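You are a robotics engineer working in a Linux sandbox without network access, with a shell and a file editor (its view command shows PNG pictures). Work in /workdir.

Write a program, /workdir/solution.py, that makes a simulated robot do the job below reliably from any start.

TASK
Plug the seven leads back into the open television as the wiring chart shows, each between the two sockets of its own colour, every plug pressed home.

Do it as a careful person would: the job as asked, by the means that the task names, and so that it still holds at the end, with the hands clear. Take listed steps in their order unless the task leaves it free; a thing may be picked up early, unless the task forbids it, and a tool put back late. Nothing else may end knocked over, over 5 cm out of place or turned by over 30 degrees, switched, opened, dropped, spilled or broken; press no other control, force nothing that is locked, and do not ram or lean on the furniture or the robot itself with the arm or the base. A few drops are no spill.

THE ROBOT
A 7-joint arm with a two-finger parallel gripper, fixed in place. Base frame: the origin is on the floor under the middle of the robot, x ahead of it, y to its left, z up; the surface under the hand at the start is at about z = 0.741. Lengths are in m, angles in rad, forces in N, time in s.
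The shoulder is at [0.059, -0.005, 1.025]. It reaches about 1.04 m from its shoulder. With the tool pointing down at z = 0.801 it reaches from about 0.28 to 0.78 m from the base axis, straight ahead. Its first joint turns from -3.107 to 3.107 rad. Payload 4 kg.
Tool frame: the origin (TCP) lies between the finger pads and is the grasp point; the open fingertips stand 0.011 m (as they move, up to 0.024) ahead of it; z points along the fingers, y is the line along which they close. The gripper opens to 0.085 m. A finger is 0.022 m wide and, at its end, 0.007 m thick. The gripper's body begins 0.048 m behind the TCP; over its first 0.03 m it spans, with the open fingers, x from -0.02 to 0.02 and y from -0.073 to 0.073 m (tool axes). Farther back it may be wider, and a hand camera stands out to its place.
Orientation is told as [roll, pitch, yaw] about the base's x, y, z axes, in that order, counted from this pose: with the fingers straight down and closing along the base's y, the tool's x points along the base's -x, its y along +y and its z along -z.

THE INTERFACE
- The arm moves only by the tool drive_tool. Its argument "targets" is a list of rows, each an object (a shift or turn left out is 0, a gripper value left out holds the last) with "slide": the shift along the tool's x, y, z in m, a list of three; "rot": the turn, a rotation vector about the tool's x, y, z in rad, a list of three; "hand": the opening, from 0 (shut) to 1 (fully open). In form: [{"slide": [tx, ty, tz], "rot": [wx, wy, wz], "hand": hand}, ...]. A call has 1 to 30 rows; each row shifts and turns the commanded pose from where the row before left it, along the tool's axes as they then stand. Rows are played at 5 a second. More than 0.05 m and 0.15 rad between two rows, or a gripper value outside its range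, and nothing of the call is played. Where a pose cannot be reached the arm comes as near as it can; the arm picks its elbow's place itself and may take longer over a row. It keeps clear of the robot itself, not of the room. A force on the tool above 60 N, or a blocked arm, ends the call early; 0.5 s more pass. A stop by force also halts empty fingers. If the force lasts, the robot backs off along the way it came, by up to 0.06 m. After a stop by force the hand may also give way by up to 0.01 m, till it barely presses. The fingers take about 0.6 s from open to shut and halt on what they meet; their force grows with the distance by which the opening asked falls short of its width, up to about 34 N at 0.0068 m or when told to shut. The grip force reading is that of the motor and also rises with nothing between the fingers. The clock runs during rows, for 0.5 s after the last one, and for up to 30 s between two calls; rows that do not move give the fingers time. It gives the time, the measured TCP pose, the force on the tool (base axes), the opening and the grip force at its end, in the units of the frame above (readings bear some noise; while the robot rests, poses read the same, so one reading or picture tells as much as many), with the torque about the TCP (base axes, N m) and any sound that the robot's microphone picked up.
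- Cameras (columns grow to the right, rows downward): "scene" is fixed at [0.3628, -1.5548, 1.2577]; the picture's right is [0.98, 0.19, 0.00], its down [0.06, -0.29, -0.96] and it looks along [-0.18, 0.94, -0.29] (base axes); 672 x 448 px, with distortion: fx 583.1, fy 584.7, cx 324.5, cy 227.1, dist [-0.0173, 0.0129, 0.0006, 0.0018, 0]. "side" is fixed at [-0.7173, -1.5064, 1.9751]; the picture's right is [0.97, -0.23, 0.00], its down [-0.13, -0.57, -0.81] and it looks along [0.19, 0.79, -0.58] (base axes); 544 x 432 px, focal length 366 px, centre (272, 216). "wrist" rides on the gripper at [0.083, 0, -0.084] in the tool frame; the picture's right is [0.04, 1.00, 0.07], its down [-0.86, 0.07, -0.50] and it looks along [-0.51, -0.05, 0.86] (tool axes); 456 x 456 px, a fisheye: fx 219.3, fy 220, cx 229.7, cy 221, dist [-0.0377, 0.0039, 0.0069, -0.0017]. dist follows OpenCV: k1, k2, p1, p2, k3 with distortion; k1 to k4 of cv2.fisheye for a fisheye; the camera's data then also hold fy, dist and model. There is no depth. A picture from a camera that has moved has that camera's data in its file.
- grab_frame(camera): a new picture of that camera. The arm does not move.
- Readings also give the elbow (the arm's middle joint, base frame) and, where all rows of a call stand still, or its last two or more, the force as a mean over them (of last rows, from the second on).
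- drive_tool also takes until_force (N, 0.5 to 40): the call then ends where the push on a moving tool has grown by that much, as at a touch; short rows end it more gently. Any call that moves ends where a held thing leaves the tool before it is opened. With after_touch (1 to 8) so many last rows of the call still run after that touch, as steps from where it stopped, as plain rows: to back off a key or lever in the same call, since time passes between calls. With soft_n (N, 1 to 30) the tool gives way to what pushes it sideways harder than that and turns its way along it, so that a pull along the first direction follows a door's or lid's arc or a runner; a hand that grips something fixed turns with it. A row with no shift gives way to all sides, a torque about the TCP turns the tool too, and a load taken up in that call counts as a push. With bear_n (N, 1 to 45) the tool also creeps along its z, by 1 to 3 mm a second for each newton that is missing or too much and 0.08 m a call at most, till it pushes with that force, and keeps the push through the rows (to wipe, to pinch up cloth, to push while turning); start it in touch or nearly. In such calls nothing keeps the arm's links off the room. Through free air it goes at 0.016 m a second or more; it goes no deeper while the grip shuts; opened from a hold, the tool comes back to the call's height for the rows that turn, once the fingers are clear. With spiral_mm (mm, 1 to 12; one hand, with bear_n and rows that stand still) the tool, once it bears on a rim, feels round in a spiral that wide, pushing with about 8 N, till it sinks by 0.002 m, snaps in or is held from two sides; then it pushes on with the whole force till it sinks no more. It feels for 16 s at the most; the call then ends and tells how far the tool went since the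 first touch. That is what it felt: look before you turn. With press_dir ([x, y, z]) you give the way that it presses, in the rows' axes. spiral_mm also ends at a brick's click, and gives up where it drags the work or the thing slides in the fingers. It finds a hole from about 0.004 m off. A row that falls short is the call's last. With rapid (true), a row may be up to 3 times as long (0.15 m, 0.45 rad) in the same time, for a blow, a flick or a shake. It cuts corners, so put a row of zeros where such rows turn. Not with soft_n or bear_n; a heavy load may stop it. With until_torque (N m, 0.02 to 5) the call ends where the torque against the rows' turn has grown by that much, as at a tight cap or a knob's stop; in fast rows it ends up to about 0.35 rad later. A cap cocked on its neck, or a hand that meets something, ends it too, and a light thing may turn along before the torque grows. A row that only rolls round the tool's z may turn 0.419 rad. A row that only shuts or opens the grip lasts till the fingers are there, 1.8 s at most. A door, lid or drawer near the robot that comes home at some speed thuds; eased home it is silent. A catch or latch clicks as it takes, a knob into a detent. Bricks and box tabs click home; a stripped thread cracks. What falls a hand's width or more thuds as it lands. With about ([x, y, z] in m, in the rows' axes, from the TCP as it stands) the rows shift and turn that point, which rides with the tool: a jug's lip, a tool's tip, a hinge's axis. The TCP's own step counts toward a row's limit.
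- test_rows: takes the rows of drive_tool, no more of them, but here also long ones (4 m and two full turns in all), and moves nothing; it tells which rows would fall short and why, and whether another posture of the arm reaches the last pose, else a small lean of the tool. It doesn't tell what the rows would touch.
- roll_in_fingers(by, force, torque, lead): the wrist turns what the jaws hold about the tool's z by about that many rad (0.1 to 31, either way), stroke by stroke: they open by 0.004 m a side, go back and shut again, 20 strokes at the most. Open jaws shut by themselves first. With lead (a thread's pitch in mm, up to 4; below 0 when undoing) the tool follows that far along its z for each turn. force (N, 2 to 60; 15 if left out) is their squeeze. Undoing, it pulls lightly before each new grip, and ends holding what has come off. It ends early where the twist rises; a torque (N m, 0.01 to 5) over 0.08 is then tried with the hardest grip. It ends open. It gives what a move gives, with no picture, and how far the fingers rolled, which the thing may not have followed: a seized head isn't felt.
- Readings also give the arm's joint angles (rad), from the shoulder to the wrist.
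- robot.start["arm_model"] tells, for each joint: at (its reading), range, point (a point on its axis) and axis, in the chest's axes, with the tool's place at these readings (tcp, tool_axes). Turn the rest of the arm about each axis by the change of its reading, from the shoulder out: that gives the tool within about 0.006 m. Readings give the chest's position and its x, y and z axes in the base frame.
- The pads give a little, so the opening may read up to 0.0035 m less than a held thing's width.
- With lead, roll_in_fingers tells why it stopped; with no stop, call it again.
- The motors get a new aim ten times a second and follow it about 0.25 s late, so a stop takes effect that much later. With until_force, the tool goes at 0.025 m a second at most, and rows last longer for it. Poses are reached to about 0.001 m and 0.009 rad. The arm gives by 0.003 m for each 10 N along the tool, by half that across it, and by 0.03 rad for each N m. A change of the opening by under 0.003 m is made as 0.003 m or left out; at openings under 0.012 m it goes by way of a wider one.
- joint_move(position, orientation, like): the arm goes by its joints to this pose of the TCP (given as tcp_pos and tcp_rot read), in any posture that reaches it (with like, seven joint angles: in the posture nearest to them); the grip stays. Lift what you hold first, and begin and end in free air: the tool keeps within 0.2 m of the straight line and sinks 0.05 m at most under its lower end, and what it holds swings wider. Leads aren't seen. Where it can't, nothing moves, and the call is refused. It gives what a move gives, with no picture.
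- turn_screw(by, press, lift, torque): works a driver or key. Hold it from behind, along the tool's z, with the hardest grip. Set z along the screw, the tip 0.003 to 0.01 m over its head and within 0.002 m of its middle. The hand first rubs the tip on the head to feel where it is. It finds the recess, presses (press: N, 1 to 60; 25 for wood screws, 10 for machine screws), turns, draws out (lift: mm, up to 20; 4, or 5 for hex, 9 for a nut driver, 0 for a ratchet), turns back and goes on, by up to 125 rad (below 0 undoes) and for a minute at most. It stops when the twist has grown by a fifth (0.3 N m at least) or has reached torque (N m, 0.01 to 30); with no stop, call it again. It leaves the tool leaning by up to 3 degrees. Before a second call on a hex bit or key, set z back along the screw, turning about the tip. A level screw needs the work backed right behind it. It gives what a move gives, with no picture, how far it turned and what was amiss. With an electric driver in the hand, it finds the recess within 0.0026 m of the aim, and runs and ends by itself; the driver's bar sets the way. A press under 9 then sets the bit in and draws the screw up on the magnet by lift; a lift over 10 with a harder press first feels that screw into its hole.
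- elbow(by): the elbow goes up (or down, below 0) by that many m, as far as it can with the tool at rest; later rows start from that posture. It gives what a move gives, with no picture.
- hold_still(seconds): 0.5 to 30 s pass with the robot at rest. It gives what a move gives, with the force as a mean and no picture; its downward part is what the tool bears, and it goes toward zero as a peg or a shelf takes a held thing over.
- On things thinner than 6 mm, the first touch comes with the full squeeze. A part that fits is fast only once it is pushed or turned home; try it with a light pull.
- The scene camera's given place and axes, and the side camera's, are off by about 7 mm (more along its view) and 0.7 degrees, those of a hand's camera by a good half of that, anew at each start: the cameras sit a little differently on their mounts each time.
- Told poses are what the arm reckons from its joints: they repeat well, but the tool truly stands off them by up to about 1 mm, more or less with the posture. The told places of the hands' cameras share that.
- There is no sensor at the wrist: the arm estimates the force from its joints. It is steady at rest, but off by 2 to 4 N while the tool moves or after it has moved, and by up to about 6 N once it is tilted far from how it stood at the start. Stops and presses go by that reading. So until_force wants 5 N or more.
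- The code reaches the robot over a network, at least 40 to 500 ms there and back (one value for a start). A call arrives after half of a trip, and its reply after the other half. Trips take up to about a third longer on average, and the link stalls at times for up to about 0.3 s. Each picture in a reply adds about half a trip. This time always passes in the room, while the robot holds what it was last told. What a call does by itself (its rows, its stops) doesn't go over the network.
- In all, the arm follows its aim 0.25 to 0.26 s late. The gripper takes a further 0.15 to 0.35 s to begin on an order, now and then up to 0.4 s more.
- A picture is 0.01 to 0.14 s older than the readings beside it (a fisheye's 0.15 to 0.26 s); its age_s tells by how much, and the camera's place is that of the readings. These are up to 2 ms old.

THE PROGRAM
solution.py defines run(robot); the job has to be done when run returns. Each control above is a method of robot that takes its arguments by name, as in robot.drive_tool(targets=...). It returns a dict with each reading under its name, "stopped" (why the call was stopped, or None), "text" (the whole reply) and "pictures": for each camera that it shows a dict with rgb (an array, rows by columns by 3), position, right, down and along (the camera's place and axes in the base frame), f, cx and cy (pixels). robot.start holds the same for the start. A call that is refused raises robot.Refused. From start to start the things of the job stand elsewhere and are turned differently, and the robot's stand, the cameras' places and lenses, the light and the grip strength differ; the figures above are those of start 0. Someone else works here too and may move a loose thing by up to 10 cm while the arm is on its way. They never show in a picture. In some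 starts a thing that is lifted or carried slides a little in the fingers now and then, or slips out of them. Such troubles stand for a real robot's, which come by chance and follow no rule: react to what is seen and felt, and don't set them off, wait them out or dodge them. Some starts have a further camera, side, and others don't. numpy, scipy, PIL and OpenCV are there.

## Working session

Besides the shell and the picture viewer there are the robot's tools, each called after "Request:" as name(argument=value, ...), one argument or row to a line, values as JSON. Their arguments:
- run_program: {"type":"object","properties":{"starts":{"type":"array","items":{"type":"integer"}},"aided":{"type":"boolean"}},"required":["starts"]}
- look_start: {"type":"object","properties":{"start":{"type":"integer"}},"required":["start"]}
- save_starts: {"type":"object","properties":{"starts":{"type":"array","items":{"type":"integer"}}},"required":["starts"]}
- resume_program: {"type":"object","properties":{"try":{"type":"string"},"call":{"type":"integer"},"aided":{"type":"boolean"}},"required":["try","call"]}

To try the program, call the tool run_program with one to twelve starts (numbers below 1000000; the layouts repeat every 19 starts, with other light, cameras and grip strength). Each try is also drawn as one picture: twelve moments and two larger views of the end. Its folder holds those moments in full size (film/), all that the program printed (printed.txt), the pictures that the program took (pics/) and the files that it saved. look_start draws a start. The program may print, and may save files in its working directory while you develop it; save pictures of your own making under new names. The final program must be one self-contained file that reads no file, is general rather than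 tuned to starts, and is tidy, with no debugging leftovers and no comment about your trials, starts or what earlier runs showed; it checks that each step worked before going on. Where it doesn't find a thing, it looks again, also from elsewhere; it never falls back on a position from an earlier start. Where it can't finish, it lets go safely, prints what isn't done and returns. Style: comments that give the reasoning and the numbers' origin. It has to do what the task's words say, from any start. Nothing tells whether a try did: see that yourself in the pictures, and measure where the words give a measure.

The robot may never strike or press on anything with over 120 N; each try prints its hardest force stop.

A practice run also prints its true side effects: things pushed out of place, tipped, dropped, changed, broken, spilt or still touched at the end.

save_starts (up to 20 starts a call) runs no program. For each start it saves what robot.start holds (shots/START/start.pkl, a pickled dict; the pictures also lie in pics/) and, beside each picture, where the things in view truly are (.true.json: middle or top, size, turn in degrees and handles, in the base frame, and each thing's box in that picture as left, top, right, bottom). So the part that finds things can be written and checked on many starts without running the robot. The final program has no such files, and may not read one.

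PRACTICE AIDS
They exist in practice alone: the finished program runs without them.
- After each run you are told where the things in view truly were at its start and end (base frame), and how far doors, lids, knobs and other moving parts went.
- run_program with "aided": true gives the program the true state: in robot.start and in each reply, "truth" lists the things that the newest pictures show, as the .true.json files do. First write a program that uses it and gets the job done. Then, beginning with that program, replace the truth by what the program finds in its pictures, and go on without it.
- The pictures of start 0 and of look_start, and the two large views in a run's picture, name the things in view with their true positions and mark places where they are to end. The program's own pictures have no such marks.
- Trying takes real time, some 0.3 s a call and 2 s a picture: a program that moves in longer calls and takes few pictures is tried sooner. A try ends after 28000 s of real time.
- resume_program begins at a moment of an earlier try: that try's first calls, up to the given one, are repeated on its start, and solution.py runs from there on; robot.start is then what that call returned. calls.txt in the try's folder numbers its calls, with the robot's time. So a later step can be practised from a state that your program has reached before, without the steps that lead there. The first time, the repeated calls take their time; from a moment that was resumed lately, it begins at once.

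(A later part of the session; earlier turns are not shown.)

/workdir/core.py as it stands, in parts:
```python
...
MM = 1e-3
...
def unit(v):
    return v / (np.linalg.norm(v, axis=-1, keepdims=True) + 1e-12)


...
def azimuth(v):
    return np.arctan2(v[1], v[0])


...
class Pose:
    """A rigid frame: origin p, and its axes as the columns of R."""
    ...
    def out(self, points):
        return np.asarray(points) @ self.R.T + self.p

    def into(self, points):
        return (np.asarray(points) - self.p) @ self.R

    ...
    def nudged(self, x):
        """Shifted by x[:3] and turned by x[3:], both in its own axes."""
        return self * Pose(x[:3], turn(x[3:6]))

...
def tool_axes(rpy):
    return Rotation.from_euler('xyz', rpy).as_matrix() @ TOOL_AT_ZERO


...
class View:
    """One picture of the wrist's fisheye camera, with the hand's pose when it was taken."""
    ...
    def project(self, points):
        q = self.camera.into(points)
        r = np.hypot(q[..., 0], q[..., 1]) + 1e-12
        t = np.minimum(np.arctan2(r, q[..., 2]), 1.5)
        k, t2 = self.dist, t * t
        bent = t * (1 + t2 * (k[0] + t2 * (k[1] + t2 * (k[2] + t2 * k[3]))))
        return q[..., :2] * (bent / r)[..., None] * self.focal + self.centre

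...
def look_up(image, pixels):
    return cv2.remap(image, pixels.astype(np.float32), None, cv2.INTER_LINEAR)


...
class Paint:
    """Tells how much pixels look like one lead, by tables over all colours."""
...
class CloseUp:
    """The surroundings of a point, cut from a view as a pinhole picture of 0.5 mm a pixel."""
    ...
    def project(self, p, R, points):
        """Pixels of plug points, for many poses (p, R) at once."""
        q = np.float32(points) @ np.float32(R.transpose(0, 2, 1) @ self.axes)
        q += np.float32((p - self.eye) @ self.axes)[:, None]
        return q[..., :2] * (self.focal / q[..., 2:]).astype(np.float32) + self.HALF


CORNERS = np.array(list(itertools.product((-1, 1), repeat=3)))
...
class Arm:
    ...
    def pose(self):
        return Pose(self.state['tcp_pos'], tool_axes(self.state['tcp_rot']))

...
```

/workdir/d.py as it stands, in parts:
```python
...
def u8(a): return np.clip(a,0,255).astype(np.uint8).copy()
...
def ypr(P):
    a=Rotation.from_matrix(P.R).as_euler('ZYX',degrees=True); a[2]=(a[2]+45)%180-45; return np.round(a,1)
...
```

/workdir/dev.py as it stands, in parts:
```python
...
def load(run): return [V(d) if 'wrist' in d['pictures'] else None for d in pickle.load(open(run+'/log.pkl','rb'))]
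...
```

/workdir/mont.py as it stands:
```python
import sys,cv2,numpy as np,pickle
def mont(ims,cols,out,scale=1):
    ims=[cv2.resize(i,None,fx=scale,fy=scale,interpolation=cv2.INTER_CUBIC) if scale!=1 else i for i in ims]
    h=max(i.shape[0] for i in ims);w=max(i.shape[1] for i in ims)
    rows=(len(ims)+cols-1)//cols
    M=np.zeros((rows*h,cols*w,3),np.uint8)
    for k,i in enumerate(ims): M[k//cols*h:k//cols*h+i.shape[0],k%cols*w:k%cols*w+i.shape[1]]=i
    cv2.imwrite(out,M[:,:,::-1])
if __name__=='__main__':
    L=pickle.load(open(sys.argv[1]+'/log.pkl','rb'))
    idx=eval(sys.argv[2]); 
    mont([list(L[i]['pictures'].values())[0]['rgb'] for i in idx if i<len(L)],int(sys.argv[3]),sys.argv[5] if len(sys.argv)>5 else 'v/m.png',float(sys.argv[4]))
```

```bash
cd /workdir; cat > lg.sh <<'EOF'
#!/bin/bash
# lg.sh run [filter-out regex]
grep -v -E "${2:-^    option|^   posture|^   fit|^cal|tv score|hover}|^ *\.$" runs/$1/printed.txt | tr -s ' ' | sed 's/\[ /[/g; s/ \]/]/g' | cut -c1-${W:-210}
EOF
chmod +x lg.sh; ./lg.sh 008_start0 | head -120; grep END runs/008*/printed.txt
```

```text
chart score 0.9 0.22 -0.15 [0.22 -0.01 -0.04]
== green 0 t 68.2 pic 11 call 38 real 65 cpu 19
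 tv shift [0.05 -0.21 0.] 0.0001
 plan 5.21 plug [155.03 422.27 -34.5] socket [-25. -48.] closing 1 slant 27.0 gcost 1.73 lean [0.45 -0. 0.89] {'landing': [-0.025, -0.263, -0.041], 'yaw_turn': 0.173, 'elevation': 1.15}
 plan 5.21 plug [155.51 424.13 -34.5] socket [-25. -48.] closing 1 slant 27.0 gcost 1.73 lean [0.45 -0. 0.89] {'landing': [-0.025, -0.263, -0.041], 'yaw_turn': 0.143, 'elevation': 1.15}
 near 0.03 0.78 moved 0.76 [-1.71 0.25 2.51] [-8 -27 0] None TRUE-est [-0.4 -1.7 -5.3] tilt 90
 near 0.012 0.73 moved 1.03 [-0.58 -0.14 -1.31] [-8 -1 0] None TRUE-est [0.4 -1.6 0.6] tilt 90
 near 0 0.69 moved 1.03 [-0.53 -0.06 -1.36] [-8 -1 0] None TRUE-est [0.3 -1.7 0.7] tilt 90
 width 0.0179 wanted 0.018 [-0.4 -0.3 -4.2]
 held 0.64 [-0.61 0.47 -1.44] [0. -1. 0.] TRUE-est [0.2 -0.9 0.8] tilt 90
 held 0.41 [0.76 0.47 -0.54] [0. -1.15 0.] TRUE-est [-0.2 -0.8 2.2] tilt 2
 touch [-0.93 0.09 5.64] [-3.1 -1. 1.3] False
 spiral [0.44 -1.96 -1.06] [-2.2 0.8 0.1] True stopped in row 5: it sank and bears again, or is held from two sides; the commanded pose is now the measured one [0.0007, -0.0018, -0.0066] 0.0179
 withdrew True None [-1.8 -0.1 -0.7]
== green 1 t 186.1 pic 20 call 82 real 179 cpu 22
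 tv shift [-0.26 -0.08 0.] -0.0
 plan 4.72 plug [-25.02 -245. -28.49] socket [-98. 35.] closing 2 slant 42.0 gcost 3.26 lean [-0. -0.67 0.74] {'yaw_turn': 0.0, 'orbit': -2.42}
 plan 1.85 plug [-12.72 -163.08 5.67] socket [-98. 35.] closing 2 slant 18.0 gcost 0.22 lean [-0. -0.31 0.95] {'yaw_turn': 0.039, 'orbit': -2.527}
 near 0.03 0.5 moved 0.3 [0.1 -0.01 -1.19] [-98 52 81] None TRUE-est [73.5 37.5 21.8] tilt 56
 near 0.012 0.47 moved 0.59 [-0.3 -0.62 0.28] [-92 56 89] None TRUE-est [70.5 41.6 24.7] tilt 56
 near 0 0.42 moved 6.12 [4.73 -3.74 -1.26] [-86 35 41] None TRUE-est [75.2 -20.7 32.] tilt 56
 near 0.012 0.34 moved 5.52 [4.6 0.1 -3.18] [-92 4 42] None TRUE-est [73.1 -43.4 3.3] tilt 56
green lead: its plug slid out of reach
 withdrew True None [-2.4 0.4 -0.9]
== green 1 t 227.2 pic 28 call 112 real 205 cpu 24
 tv shift [0.06 0.1 0.] -0.0002
 plan 7.36 plug [-41.32 -235.83 -28.62] socket [-98. 35.] closing 1 slant 39.0 gcost 4.94 lean [0.63 -0. 0.78] {'yaw_turn': 1.232, 'orbit': -2.333}
 plan 5.19 plug [-40.96 -235.9 -28.1] socket [-98. 35.] closing 1 slant 39.0 gcost 2.71 lean [0.63 -0. 0.78] {'yaw_turn': 1.292, 'orbit': -2.335}
 near 0.03 0.65 moved 0.42 [0.05 0.85 -1.98] [-67 30 3] None TRUE-est [1. -0.4 1.] tilt 56
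 near 0.012 0.58 moved 1.0 [1.27 0.68 -5.35] [-72 12 4] None TRUE-est [-0.1 -1.1 2.7] tilt 56
 near 0 0.58 moved 0.95 [1.63 1.2 -6.21] [-74 5 5] None TRUE-est [0.6 -1.2 3.2] tilt 56
 width 0.0182 wanted 0.018 [-0.9 0.2 -1.8]
 held 0.42 [-0.3 0.65 -0.53] [-0. -2.22 -0.] TRUE-est [1.5 -1.4 -0.7] tilt 56
 held 0.34 [0.66 0.24 -0.53] [0. 2.36 -0.] TRUE-est [0.8 -1. -0.5] tilt 5
 touch [0.62 -0.02 5.97] [-1.5 0.2 0.6] False
 spiral [0.6 -2.34 3.77] [-0.3 2.8 8.6] False None [-0.0005, -0.0025, -0.002] 0.0179
 held 0.27 [-0.35 0.98 0.09] [-0. 2.7 0.] TRUE-est [0.1 -0.2 0.5] tilt 1
 touch [0.4 0.15 5.17] [-0.2 0. 2.] False
 spiral [1.88 -0.27 -5.33] [-2.3 -1.5 -0.4] True stopped in row 5: it sank and bears again, or is held from two sides; the commanded pose is now the measured one [0.0012, -0.0006, -0.0106] 0.0179
 withdrew True None [-1.2 -0.8 1.3]
== red 0 t 379.0 pic 47 call 189 real 376 cpu 30
 tv shift [0.07 -0.11 0.] -0.0003
 plan 4.45 plug [225.29 270.6 -34.5] socket [30. 62.] closing 1 slant 27.0 gcost 1.73 lean [0.45 -0. 0.89] {'landing': [0.03, 0.277, -0.041], 'yaw_turn': 0.256, 'elevation': 1.9}
 plan 4.73 plug [226.42 272.2 -34.5] socket [30. 62.] closing 1 slant 27.0 gcost 1.73 lean [0.45 -0. 0.89] {'landing': [0.03, 0.277, -0.041], 'yaw_turn': 0.276, 'elevation': 1.15}
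 near 0.03 0.76 moved 0.49 [-1.39 0.46 2.55] [-15 -26 -2] None TRUE-est [-0.7 -1. -5.] tilt 90
 near 0.012 0.65 moved 0.84 [-0.39 0.16 -1.15] [-14 -2 0] None TRUE-est [0.1 -1.3 0.5] tilt 90
 near 0 0.65 moved 0.72 [-0.21 0.17 -1.18] [-15 -2 0] None TRUE-est [-0.1 -1.3 0.5] tilt 90
 width 0.0179 wanted 0.018 [-1.6 0. -4.4]
 held 0.5 [-0.73 0.7 -0.26] [0. -1.3 -0.] TRUE-est [0.1 -1.5 -0.3] tilt 90
 held 0.47 [-0.59 0.69 -1.37] [-0. -0.43 -0.] TRUE-est [0.3 0. 1.8] tilt 1
 touch [-0.19 0.27 6.05] [-1.4 -1.2 0.7] False
 spiral [0.67 -2.65 5.35] [6.4 13. 8.2] False None [0.0002, -0.003, -0.0006] 0.0179
 held 0.46 [0.11 0.34 -1.32] [-0. 3.49 0.] TRUE-est [-1.1 0.4 2.1] tilt 7
 touch [0.44 0.04 5.75] [-2.1 0. 1.7] False
 spiral [6.12 -1.89 3.66] [3.3 13.7 7.9] False None [0.0054, -0.0028, -0.0018] 0.0179
 held 0.2 [1.43 0.37 -0.73] [-0. 5.46 -0.] TRUE-est [-3. -0.3 -0.5] tilt 18
 touch [0.4 0.44 5.05] [-1.3 -0.7 -0.4] False
 spiral [-5.94 -2.84 -3.27] [-1.4 -0.9 1.] False stopped in row 5: it sank and bears again, or is held from two sides; the commanded pose is now the measured one [-0.0069, -0.0025, -0.008] 0.0179
 held 0.19 [-2.54 0.48 -0.25] [0. 6.18 0.] TRUE-est [-0.2 -0.7 -1.] tilt 28
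red lead: its plug did not snap in
 withdrew True None [-1.7 -0.4 -0.5]
== red 0 t 547.3 pic 59 call 254 real 595 cpu 33
 tv shift [-0.19 0.24 0.] 0.0002
 plan 2.06 plug [28.19 35.04 3.24] socket [30. 62.] closing 1 slant 18.0 gcost 0.28 lean [0.31 0. 0.95] {'landing': [0.03, 0.277, -0.041], 'yaw_turn': 1.065, 'elevation': 1.6}
red lead: its plug is not where it was expected
 withdrew True None [-2.4 -0.1 -1.]
== red 0 t 621.4 pic 72 call 298 real 645 cpu 36
 tv shift [0.01 -0.16 0.] -0.0
 plan 2.13 plug [28.42 34.88 3.21] socket [30. 62.] closing 1 slant 21.0 gcost 0.35 lean [0.36 -0. 0.93] {'landing': [0.03, 0.277, -0.041], 'yaw_turn': 1.058, 'elevation': 1.6}
 plan 1.95 plug [28.92 34.39 3.24] socket [30. 62.] closing 1 slant 15.0 gcost 0.13 lean [0.26 -0. 0.97] {'landing': [0.03, 0.277, -0.041], 'yaw_turn': 1.221, 'elevation': 1.6}
 near 0.03 0.58 moved 1.15 [-0.75 -0. -1.52] [108 86 -6] None TRUE-est [1.1 0.3 -1.3] tilt 7
 near 0.012 0.53 moved 1.51 [-0.49 -0.29 -1.8] [-66 88 -1] None TRUE-est [0.9 0.4 -0.3] tilt 7
 near 0 0.48 moved 0.75 [-0.69 0.82 -1.52] [-73 79 -6] None TRUE-est [1.4 0.4 -0.7] tilt 7
 width 0.0179 wanted 0.018 [-1.1 -0.1 -0.3]
 held 0.44 [1.52 -0.66 1.49] [0. 0.32 -0.] TRUE-est [-0.1 0.9 -2.1] tilt 7
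 held 0.6 [-0.11 -0.62 0.11] [-0. 4.68 -0.] TRUE-est [-0.1 0.6 -2.4] tilt 4
 touch [0.56 -0.66 6.51] [-1.9 -1.2 2.2] False
 spiral [-2.4 -0.21 -1.19] [-0.2 -1.2 -1.6] True stopped in row 5: it sank and bears again, or is held from two sides; the commanded pose is now the measured one [-0.0029, 0.0006, -0.0078] 0.0179
 withdrew True None [-1.5 -1.6 0.4]
== red 1 t 746.3 pic 90 call 367 real 781 cpu 41
 tv shift [-0.05 -0.15 0.] -0.0004
 plan 2.64 plug [29.98 259. -28.51] socket [30. -48.] closing 2 slant 33.0 gcost 1.4 lean [-0. -0.54 0.84] {'yaw_turn': -3.142, 'orbit': -3.142}
 plan 14.31 plug [24.53 246.09 -30.81] socket [30. -48.] closing 1 slant 48.0 gcost 8.19 lean [0.74 -0. 0.67] {'yaw_turn': -1.101, 'orbit': 3.112}
red lead: the arm did not get over its plug
 withdrew True None [0.1 0.1 -3.1]
== blue 0 t 769.5 pic 94 call 382 real 796 cpu 42
 tv shift [0.02 -0.14 0.] -0.0006
 plan 3.86 plug [72.29 -391.14 -34.5] socket [58. -100.] closing 1 slant 27.0 gcost 1.73 lean [-0.45 -0. 0.89] {'landing': [0.036, -0.314, -0.041], 'yaw_turn': -2.998, 'elevation': 1.6}
 plan 3.86 plug [73.19 -390.05 -34.5] socket [58. -100.] closing 1 slant 27.0 gcost 1.73 lean [-0.45 0. 0.89] {'landing': [0.036, -0.314, -0.041], 'yaw_turn': -3.026, 'elevation': 1.6}
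 near 0.03 0.87 moved 0.21 [-1.09 0.34 2.46] [-6 -26 1] None TRUE-est [-1.4 -1.7 -5.1] tilt 90
 near 0.012 0.81 moved 0.83 [-0.3 -0.43 -1.27] [-7 -1 0] None TRUE-est [-0.4 -1. 0.2] tilt 90
 near 0 0.8 moved 0.76 [-0.18 -0.18 -1.46] [-7 0 0] None TRUE-est [-0.5 -1.3 0.4] tilt 90
 width 0.0179 wanted 0.018 [-0.1 0.8 -3.8]
 held 0.68 [-0.76 0.83 -0.56] [0. 0.72 0.] TRUE-est [0.9 -1.1 -0.3] tilt 90
 held 0.35 [-0.6 0.69 -1.96] [-0. -0.21 -0.] TRUE-est [0.9 -0.3 1.6] tilt 1
 touch [-0.07 0.42 7.62] [-0.1 0.5 -2.7] False
 spiral [0.23 0.56 -2.48] [-1.9 1.1 -1.2] True stopped in row 5: it sank and bears again, or is held from two sides; the commanded pose is now the measured one [0.0003, 0.0, -0.0098] 0.0179
 withdrew True None [1. 0. -1.5]
== blue 1 t 862.3 pic 103 call 423 real 905 cpu 44
 tv shift [-0.29 0.37 0.] -0.0003
 plan 1.46 plug [37.39 -295.93 -28.49] socket [112. -10.] closing 2 slant 24.0 gcost 0.52 lean [0. 0.41 0.91] {'yaw_turn': 3.247, 'orbit': 2.706}
blue lead: no room to take its plug
 withdrew True None [-3.9 -1.1 0.6]
== blue 1 t 890.3 pic 107 call 438 real 922 cpu 44
 tv shift [-0.31 0.38 0.] -0.0007
 plan 3.5 plug [61.04 -262.93 -28.35] socket [112. -10.] closing 2 slant 36.0 gcost 2.62 lean [-0. 0.59 0.81] {'yaw_turn': 3.78, 'orbit': 2.583}
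 plan 4.61 plug [61.89 -263.16 -28.16] socket [112. -10.] closing 2 slant 36.0 gcost 3.74 lean [-0. 0.59 0.81] {'yaw_turn': 3.833, 'orbit': 2.578}
 near 0.03 0.74 moved 0.13 [-0.02 -0.2 -1.95] [-129 8 107] None TRUE-est [0.3 1. -0.7] tilt 77
 near 0.012 0.77 moved 0.1 [-0.12 -0.02 -0.39] [-128 6 104] None TRUE-est [0.6 -0.6 -0.4] tilt 77
 near 0 0.8 moved 0.19 [-0.05 -0.2 -0.31] [-128 6 105] None TRUE-est [0.5 -0.7 -0.1] tilt 77
 width 0.0122 wanted 0.012 [-1.3 -1.4 1.3]
 held 0.63 [-0.22 -0.51 -0.64] [-0. -0. 7.23] TRUE-est [1.2 -2.5 0.3] tilt 77
 held 0.37 [-0.37 -1.32 -0.18] [0. -0. 1.03] TRUE-est [1.5 -1.1 -0.1] tilt 1
 touch [0.51 0.35 7.82] [-0.1 -0.9 1.7] False
 spiral [0.67 2.59 -1.18] [-0.7 -1.8 1.3] True stopped in row 5: it sank and bears again, or is held from two sides; the commanded pose is now the measured one [0.0007, 0.0021, -0.0086] 0.0122
 withdrew True None [-2.6 -0.9 -0.8]
== yellow 0 t 1009.0 pic 125 call 505 real 1044 cpu 47
 tv shift [0.25 -0.11 0.] -0.0007
 plan 6.42 plug [160.63 -306.52 -31.38] socket [-25. -105.] closing 1 slant 33.0 gcost 2.69 lean [-0.54 -0. 0.84] {'landing': [-0.025, -0.32, -0.041], 'yaw_turn': -3.038, 'elevation': 1.6}
 plan 3.77 plug [158.38 -305.7 -30.09] socket [-25. -105.] closing 1 slant 27.0 gcost 0.74 lean [-0.45 -0. 0.89] {'landing': [-0.025, -0.32, -0.041], 'yaw_turn': -3.002, 'elevation': 1.6}
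runs/008_start0/printed.txt:END pic 237 call 957 real 2012 cpu 72
runs/008_start2/printed.txt:END pic 164 call 641 real 1031 cpu 68
runs/008_start3/printed.txt:END pic 298 call 1183 real 1869 cpu 105
runs/008_start6/printed.txt:END pic 303 call 1157 real 1977 cpu 121
```

```bash
cd /workdir && ls runs/008_start0/pics | sed -n '5,12p'; ls runs/008_start0/pics | wc -l; du -sh runs/008_start0; cat >> d.py <<'EOF'
import glob
def unp(x):
    if isinstance(x,(tuple,list)) and len(x)==3 and isinstance(x[0],str) and x[0]=='Pose': return Pose(x[1],x[2])
    if isinstance(x,(list,tuple)): return [unp(y) for y in x]
    if isinstance(x,dict): return {k:unp(v) for k,v in x.items()}
    return x
class Run:
    def __init__(s,name):
        s.name=name; s.dir='runs/'+name; s.L=pickle.load(open(s.dir+'/log.pkl','rb')); s.ev=[unp(e) for e in s.L['events']]
        s.files=sorted(glob.glob(s.dir+'/pics/*_wrist.png'),key=lambda f:int(os.path.basename(f).split('_')[0]))[1:]
        e=s.ev[0]; s.tv,s.chart,s.mount,s.wiring,s.bench=e['tv'],e['chart'],e['mount'],e['wiring'],e['bench']; s.P={}
    def paint(s,n):
        if n not in s.P: s.P[n]=Paint(n,{k:c[1] for k,c in s.wiring.items()},s.bench)
        return s.P[n]
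    def rgb(s,i): return cv2.imread(s.files[i])[...,::-1]
    def view(s,i):
        d=s.L['pics'][i]; v=View(dict(d['pictures']['wrist'],rgb=s.rgb(i)),Pose(d['state']['tcp_pos'],tool_axes(d['state']['tcp_rot'])),d['state']['grip_width'],s.mount)
        v.truth=d['truth']; return v
    def truth(s,i,name,pose):
        T=[t for t in s.L['pics'][i]['truth'] or [] if t['name']==name+' plug']
        return min(T,key=lambda t:np.linalg.norm(t['centre']-pose.p)) if T else None
    def events(s,tag): return [e for e in s.ev if e['tag']==tag]
def lab(im,t):
    im=u8(im); cv2.putText(im,t,(2,12),cv2.FONT_HERSHEY_SIMPLEX,0.45,(255,255,255),1,cv2.LINE_AA); return im
EOF
cat > t10.py <<'EOF'
from d import *
ims=[]
for n in sys.argv[1:]:
    r=Run(n); seen=set()
    for e in r.events('inspect'):
        if e['seated'] and e['name'] not in seen:
            seen.add(e['name']); ims.append(lab(r.rgb(e['pic']-e['n'])[40:300],f"{n} {e['name']} {e['pic']}"))
mont(ims,4,'v/m.png')
EOF
python3 t10.py 008_start{0,2,3,6}; for s in 0 2 3 6; do echo S$s; grep -E "lead:|seated|Error" runs/008_start$s/printed.txt | sort | uniq -c | tr -s ' ' | tr '\n' ';'; done
```

```text
000_wrist.json
000_wrist.png
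007_wrist.json
007_wrist.png
011_wrist.json
011_wrist.png
015_wrist.json
015_wrist.png
480
67M	runs/008_start0
S0
 1 AttributeError: 'NoneType' object has no attribute 'p'; 1 blue lead: no room to take its plug; 1 brown lead: no room to take its plug; 1 green lead: its plug slid out of reach; 1 pink lead: its plug did not snap in; 2 pink lead: no room to take its plug; 1 red lead: its plug did not snap in; 1 red lead: its plug is not where it was expected; 1 red lead: the arm did not get over its plug; 1 yellow lead: its plug slid out of reach; 1 yellow lead: no room to take its plug;S2
 1 AttributeError: 'NoneType' object has no attribute 'p'; 4 blue lead: no way to its socket; 4 green lead: no room to take its plug; 1 red lead: its plug did not snap in; 1 red lead: its plug is not to be seen; 1 red lead: no room to take its plug; 2 yellow lead: its plug is not to be seen; 1 yellow lead: its plug is not where it was expected;S3
 1 blue lead: no room to take its plug; 3 blue lead: no way to its socket; 3 brown lead: no way to its socket; 2 green lead: its plug did not snap in; 1 green lead: its plug is not to be seen; 1 green lead: its plug slid out of reach; 1 pink lead: its plug did not snap in; 2 pink lead: no room to take its plug; 1 pink lead: no way to its socket; 2 red lead: its plug is not where it was expected; 2 red lead: no room to take its plug; 1 seated {'green': 0, 'red': 0, 'blue': 0, 'yellow': 0, 'pink': 0, 'brown': 1, 'white': 0}; 1 white lead: its plug did not snap in; 1 white lead: its plug rolled over in the fingers; 1 white lead: no room to take its plug; 1 white lead: the pads did not close flat on its plug; 4 yellow lead: no room to take its plug;S6
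 1 blue lead: no room to take its plug; 2 blue lead: the pads did not close flat on its plug; 3 brown lead: no room to take its plug; 1 brown lead: no way to its socket; 3 green lead: no room to take its plug; 2 pink lead: its plug did not snap in; 1 pink lead: the arm did not get over its plug; 4 red lead: no way to its socket; 1 seated {'green': 1, 'red': 0, 'blue': 1, 'yellow': 0, 'pink': 1, 'brown': 0, 'white': 2}; 1 white lead: its plug is not where it was expected; 4 yellow lead: no way to its socket;
```

View /workdir/v/m.png

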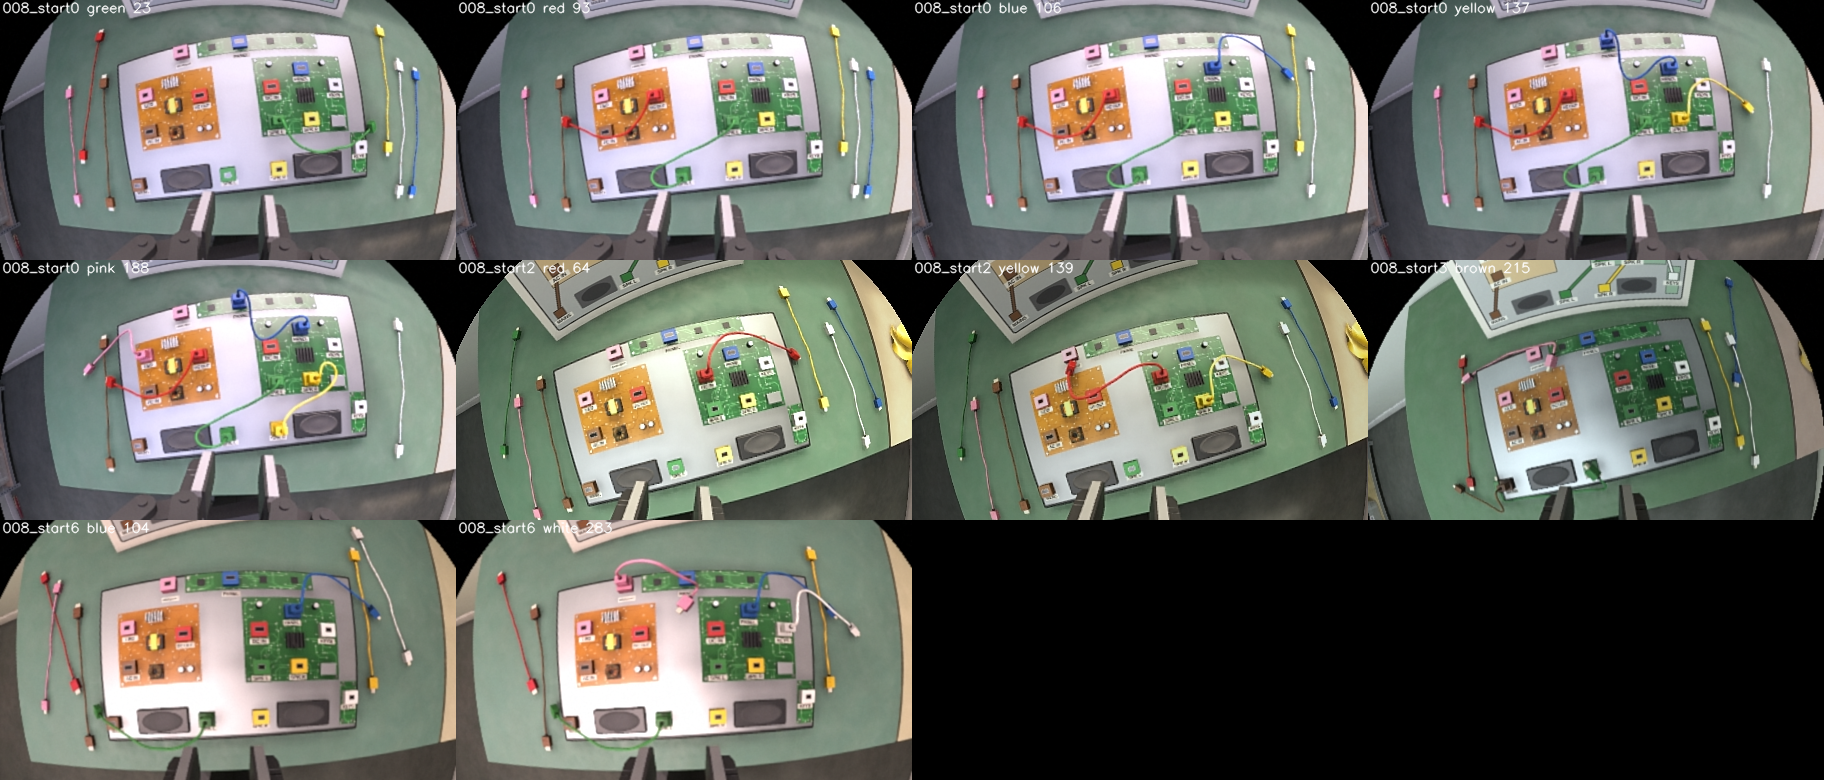

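```bash
cd /workdir && cat > rf.py <<'EOF'
from d import *
QUADS = np.array([[[i for i in range(8) if CORNERS[i, axis] == side] for side in (-1, 1)]
                  for axis in range(3)])[..., [0, 1, 3, 2]]
OPT=dict(gamma=1.0,flat=0.25,noise=12,boot=(2,3,3),tipz=2.5,body=(10,9,6),pre=0.5,free=14,tipl=8,tipw=0)

class Likeness:
    """Compares a close-up with a drawn plug whose faces each have one, fitted, shade."""

    def __init__(self, close, paint, poses):
        self.close, self.paint = close, paint
        self.step = max(close.grain, 0.7 * MM) / close.PIXEL
        ends = np.vstack([CORNERS * (0.011, 0.009, 0.006), CORNERS * (0.019, 0.006, 0.003)])
        outlines = close.project(np.array([q.p for q in poses]), np.array([q.R for q in poses]), ends)
        self.origin = outlines.min((0, 1)) - 7 * self.step
        nx, ny = ((outlines.max((0, 1)) - self.origin) / self.step).astype(int) + 8
        self.grid = np.float32(np.dstack(np.meshgrid(np.arange(nx), np.arange(ny))))
        pixels = self.origin + self.grid * self.step
        self.rgb = cv2.GaussianBlur(255*(look_up(close.sharp, pixels)[..., :3]/255)**OPT['gamma'], (0, 0), OPT['pre'])
        free = np.float32(look_up(close.marks, pixels)[..., 3] > 0.9)
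        covered = np.zeros((ny, nx), np.float32)
        for outline in (outlines - self.origin) / self.step:
            for part in (outline[:8], outline[8:]):
                cv2.fillConvexPoly(covered, cv2.convexHull(np.round(part).astype(np.int32)), 1)
        around = free * (1 - cv2.dilate(covered, np.ones((5, 5)))) * (1.02 - look_up(close.marks, pixels)[..., 0]) + 1e-6
        stack = np.dstack([self.rgb * around[..., None], around])
        stack = cv2.GaussianBlur(stack, (0, 0), 1.5) + 0.01 * cv2.GaussianBlur(stack, (0, 0), 6)
        self.behind = stack[..., :3] / stack[..., 3:]
        self.weight = (cv2.erode(free, np.ones((2, 2)), anchor=(0, 0)) * cv2.dilate(covered, np.ones((9, 9))))[:-1, :-1] > 0
        colour = 255*(paint.rgb/255)**OPT['gamma']; white=np.full(3,170.)
        means = [0.7 * colour] * 3 + [white] * 3 + [0.2 * white, 0.7 * colour]
        self.means = np.array(means)
        from scipy.linalg import block_diag
        self.prior = block_diag(*[np.linalg.cholesky(np.linalg.inv(
            0.4 * np.outer(m, m) + OPT['free'] ** 2 * (np.eye(3) + 1))).T for m in means]) * OPT['noise']

    def faces(self, pose, middle, half, blur):
        corners = (self.close.project(pose.p[None], pose.R[None], middle + CORNERS * half)[0]
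                   - self.origin) / self.step
        eye = pose.into(self.close.eye) - middle
        quads = corners[QUADS[np.arange(3), (eye > 0).astype(int)]]
        normals = unit((np.roll(quads, -1, 1) - quads)[..., ::-1] * (1, -1))
        normals *= np.sign((normals * (quads.mean(1)[:, None] - quads)).sum(-1))[..., None]
        depth = self.grid @ np.float32(normals.reshape(12, 2).T) - np.float32((normals * quads).sum(-1).ravel())
        s = np.tanh(depth * np.float32(0.8 / blur))
        return np.maximum(s[..., 0::4] + s[..., 2::4], 0) * np.maximum(s[..., 1::4] + s[..., 3::4], 0) * np.float32((np.abs(eye) > half) / 4)

    def rows(self, image):
        at = image[:-1, :-1][self.weight]
        return np.vstack([OPT['flat'] * at, image[1:, :-1][self.weight] - at, image[:-1, 1:][self.weight] - at])

    def misfit(self, pose, blur, show=False):
        B=MM*np.array(OPT['body']); bo=MM*np.array(OPT['boot'])
        body = self.faces(pose, 0, B, blur)
        tip = self.faces(pose, np.array([B[0]+OPT['tipl']*MM/2,0,0]), np.array([OPT['tipl']*MM/2,self.paint.tip_half[1]+OPT['tipw']*MM,OPT['tipz']*MM]), blur)
        boot = self.faces(pose, np.array([-B[0]-bo[0], 0, 0]), bo, blur).sum(-1, keepdims=True)
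        cord = self.faces(pose, np.array([-B[0]-2*bo[0]-0.003, 0, 0]), MM * np.array([3, 1.7, 1.7]), blur).sum(-1, keepdims=True)
        layers = [tip, body, boot, cord]
        x=pose.into(self.close.eye)[0]
        left = np.float32(1)
        for layer in layers if x > 0 else layers[::-1]:
            total=layer.sum(-1, keepdims=True)
            layer *= np.minimum(left/(total+1e-6),1)
            left = np.maximum(left - total,0)
        cover = np.dstack([body, tip, boot, cord])
        A = self.rows(cover)
        b = self.rows(self.rgb - left * self.behind) - A @ np.float32(self.means)
        shade = np.linalg.solve(np.kron(A.T @ A, np.eye(3)) + self.prior.T @ self.prior, (A.T @ b).ravel())
        if show: return np.hstack([self.rgb, left * self.behind + cover @ (self.means + shade.reshape(-1, 3))])
        return np.append(b - A @ np.float32(shade.reshape(-1, 3)), self.prior @ shade)

def descend(misfit, x, steps, rounds=8):
    r, damping = misfit(x), 0.01
    for _ in range(rounds):
        J = np.array([misfit(x + d) - r for d in np.diag(steps)]).T
        H, g = J.T @ J, J.T @ r
        d=-np.linalg.solve(H + damping * np.diag(np.diag(H)) + 1e-6*np.eye(len(x)), g); d/=max(1,np.abs(d).max()/12)
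        tries=[(x+k*d*steps) for k in (1,2.2)]; rs=[misfit(t) for t in tries]; k=int(np.argmin([q@q for q in rs]))
        if rs[k]@rs[k] > 0.999*(r@r): break
        x,r=tries[k],rs[k]
    return r@r, x

def refine(closeups,paint,poses):
    L=[Likeness(c,paint,poses) for c in closeups]; out=[]
    base=sum((l.rows(l.rgb-l.behind)**2).sum() for l in L)
    for q in poses:
        f=lambda x: np.concatenate([l.misfit(q.nudged(x),np.exp(x[6])) for l in L])
        c,x=descend(f,np.zeros(7),np.array([1e-4]*3+[0.01]*3+[0.03]),12); out.append((c/base,q.nudged(x),np.exp(x[6])))
    return sorted(out,key=lambda o:o[0]),L
def addrgb(r,n):
    p=r.paint(n); a,b,l=r.wiring[n][1]; p.rgb=np.exp(l+a*np.array([0.707,-0.707,0])+b*np.array([0.408,0.408,-0.816]))-12; return p
def err(t,pose):
    c=pose.out((0.004,0,0)); return np.r_[(t['centre']-c)*1e3,np.degrees(np.arccos(-pose.R[2,0]))-t['tilt'],(np.degrees(azimuth(pose.R[:,1]))-t.get('yaw',0)+90)%180-90]
def dataset(runs):
    D=[]
    for n in runs:
        r=Run(n)
        for e in r.events('inspect'):
            if not e['found']: continue
            q=e['found'][0][1]; t=r.truth(e['pic'],e['name'],q)
            if t and np.linalg.norm(t['centre']-q.p)>0.02: t=None
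            if any(d[0]==n and np.linalg.norm(d[3].p-q.p)<0.003 for d in D): continue
            p=addrgb(r,e['name']); D.append((n,e,p,q,t,[CloseUp(r.view(i),q.p,p) for i in range(e['pic']-e['n']+1,e['pic']+1)]))
    return D
if __name__=='__main__':
    D=dataset(['008_start%d'%s for s in (0,2,3,6)]); ims=[]
    for n,e,p,q,t,C in D:
        t0=time.time(); out,L=refine(C,p,[q]); c,q2,b=out[0]
        print(n[-1],e['name'][:3],len(e['seated']),e['n'],f'{c:.2f} {b:.2f}',ypr(q)[1:].round(),ypr(q2)[1:].round(),t and err(t,q2).round(1),f'{time.time()-t0:.1f}')
        ims.append(cv2.resize(u8(L[0].misfit(q2,b,True)),(200,110),interpolation=cv2.INTER_CUBIC))
    mont(ims,8,'v/m.png')
EOF
python3 rf.py | tr -s ' '
```

```text
0 gre 0 3 0.09 1.13 [-0. 0.] [-4. 5.] [-3.1 -1.2 4.9 3.7 1.3] 0.1
0 gre 1 3 0.16 0.94 [52. 92.] [55. 92.] None 0.2
0 gre 1 3 0.18 1.09 [30. 19.] [33. 9.] [-0.5 -1.2 -0.2 1.4 1.6] 0.1
0 red 0 3 0.07 1.25 [-6. -0.] [-3. 2.] [-3.7 -0.2 6.3 3.2 -0. ] 0.1
0 red 0 3 0.13 1.33 [87. 25.] [84. 7.] [-0.5 -0.6 -0.9 -1.4 0.4] 0.1
0 red 1 3 0.12 1.24 [ 14. -10.] [ 17. -16.] [ 1.1 -1.4 8.5 5. -3.9] 0.1
0 blu 0 3 0.08 1.30 [-8. 1.] [-6. 1.] [-5.9 -0.2 9.3 5.5 0.9] 0.2
0 blu 1 3 0.08 1.28 [-16. 108.] [-12. 99.] [ 1.7 1.3 6.6 25.1 86.5] 0.1
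0 blu 1 3 0.11 1.35 [ 13. 107.] [ 5. 105.] [ 1.7 1.4 9. 8.2 -21.5] 0.1
0 yel 0 3 0.09 1.12 [ -6. -14.] [-5. 6.] [-2.3 -1.4 5.2 4.9 2.4] 0.1
0 yel 1 3 0.11 1.30 [-16. 88.] [-12. 95.] [ 0.8 -7.3 -34.5 24.4 79.6] 0.2
0 yel 1 3 0.49 1.00 [-2. 18.] [ 8. 16.] None 0.1
0 yel 1 3 0.14 1.15 [ 11. 117.] [ 4. 107.] [ 0.1 1.9 5.2 7.6 -17.9] 0.1
0 pin 0 3 0.06 1.04 [-8. 15.] [-3. 0.] [ 1.9 0.4 4.9 2.9 -0.5] 0.2
0 pin 1 3 0.03 1.15 [-18. 91.] [-4. 91.] [ 1.6 -0.1 1.3 4.5 -52.5] 0.2
0 bro 0 3 0.11 1.20 [-23. 1.] [-16. 10.] [ 5.5 -0.4 14.7 15.6 3.1] 0.2
2 gre 0 2 0.24 0.93 [-26. -0.] [-28. -2.] [-9.5 0.2 21.3 28.2 -0.6] 0.1
2 red 0 2 0.07 0.96 [-6. 2.] [-3. -0.] [-2.8 -0.7 5.8 3.4 -0.1] 0.1
2 red 1 3 0.34 1.38 [ 26. -31.] [ 23. -35.] [ 0.1 -1.2 3.5 3.9 -2.1] 0.1
2 red 1 3 0.55 2.04 [ 1. 81.] [-8. 82.] None 0.2
2 yel 0 3 0.11 0.89 [ -5. -12.] [ 0. -0.] [-0.3 0.1 -0.9 -0.1 0.6] 0.1
3 gre 0 3 0.11 0.94 [-3. 1.] [-4. -0.] [-2.8 -0.6 5.7 4.1 -0.1] 0.1
3 gre 0 3 0.20 1.03 [67. 69.] [70. 78.] None 0.2
3 gre 0 3 0.24 1.16 [20. 18.] [16. 17.] [-1.7 0.5 3.9 7.5 3.1] 0.1
3 blu 0 2 0.10 1.15 [-17. 1.] [-9. 2.] [-0. 0.7 -1.7 8.6 -1.5] 0.1
3 pin 0 3 0.06 0.95 [-7. 2.] [-1. -1.] [-0.7 -0.4 0.5 1.1 -0.6] 0.1
3 pin 0 3 0.30 1.03 [ 1. 106.] [ 4. 108.] [ 0.3 -0.5 9.1 3.6 -8.4] 0.1
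3 pin 0 3 0.46 1.95 [-19. 104.] [-14. 104.] [ -1.3 -0.8 -5.8 21.8 -66.2] 0.1
3 bro 0 2 0.07 0.94 [-7. -0.] [-4. 1.] [-2. -0.9 4. 3.7 -0.3] 0.1
3 bro 1 2 0.10 1.18 [-9. 89.] [-12. 85.] [-2.2 -0.8 4.5 12.5 89.9] 0.1
3 whi 0 3 0.13 1.04 [ -2. 117.] [-21. 121.] [ 5.9 2.4 11.9 21.1 -30.8] 0.2
3 whi 0 3 0.60 0.94 [11. 29.] [17. 28.] None 0.2
3 whi 0 3 0.37 1.33 [ 44. 104.] [ 41. 104.] None 0.2
6 gre 0 3 0.26 1.59 [-38. 2.] [-37. 13.] [-3.7 0.1 3.7 37.2 7.8] 0.2
6 gre 0 3 0.10 1.12 [-6. -2.] [-4. -2.] [-1.2 -0.2 3. 3.8 -0.2] 0.1
6 blu 0 3 0.09 1.34 [-6. 0.] [-7. -2.] [-4.8 1. 8.7 7.4 -0.3] 0.2
6 blu 1 3 0.38 1.53 [-11. 6.] [-10. -5.] [ 1.8 2. 6.6 23.4 -19.5] 0.1
6 blu 1 3 0.28 1.16 [ 6. 130.] [ 6. 129.] [ 0.1 0.5 3.2 6.9 -8.6] 0.1
6 pin 0 3 0.08 1.11 [4. 4.] [-2. -0.] [-3.2 0.5 5.1 3.5 -0.3] 0.1
6 pin 0 3 0.09 1.07 [-4. 81.] [-2. 90.] [-0.1 -1.9 3.4 1.6 18.2] 0.1
6 pin 0 3 0.55 1.13 [ 30. -15.] [ 31. -16.] [-0.6 0.3 0.2 3. 1.2] 0.1
6 whi 0 3 0.05 1.04 [-10. 17.] [-3. 6.] None 0.1
6 whi 1 3 0.14 0.92 [ 7. 134.] [ 4. 132.] None 0.2
```

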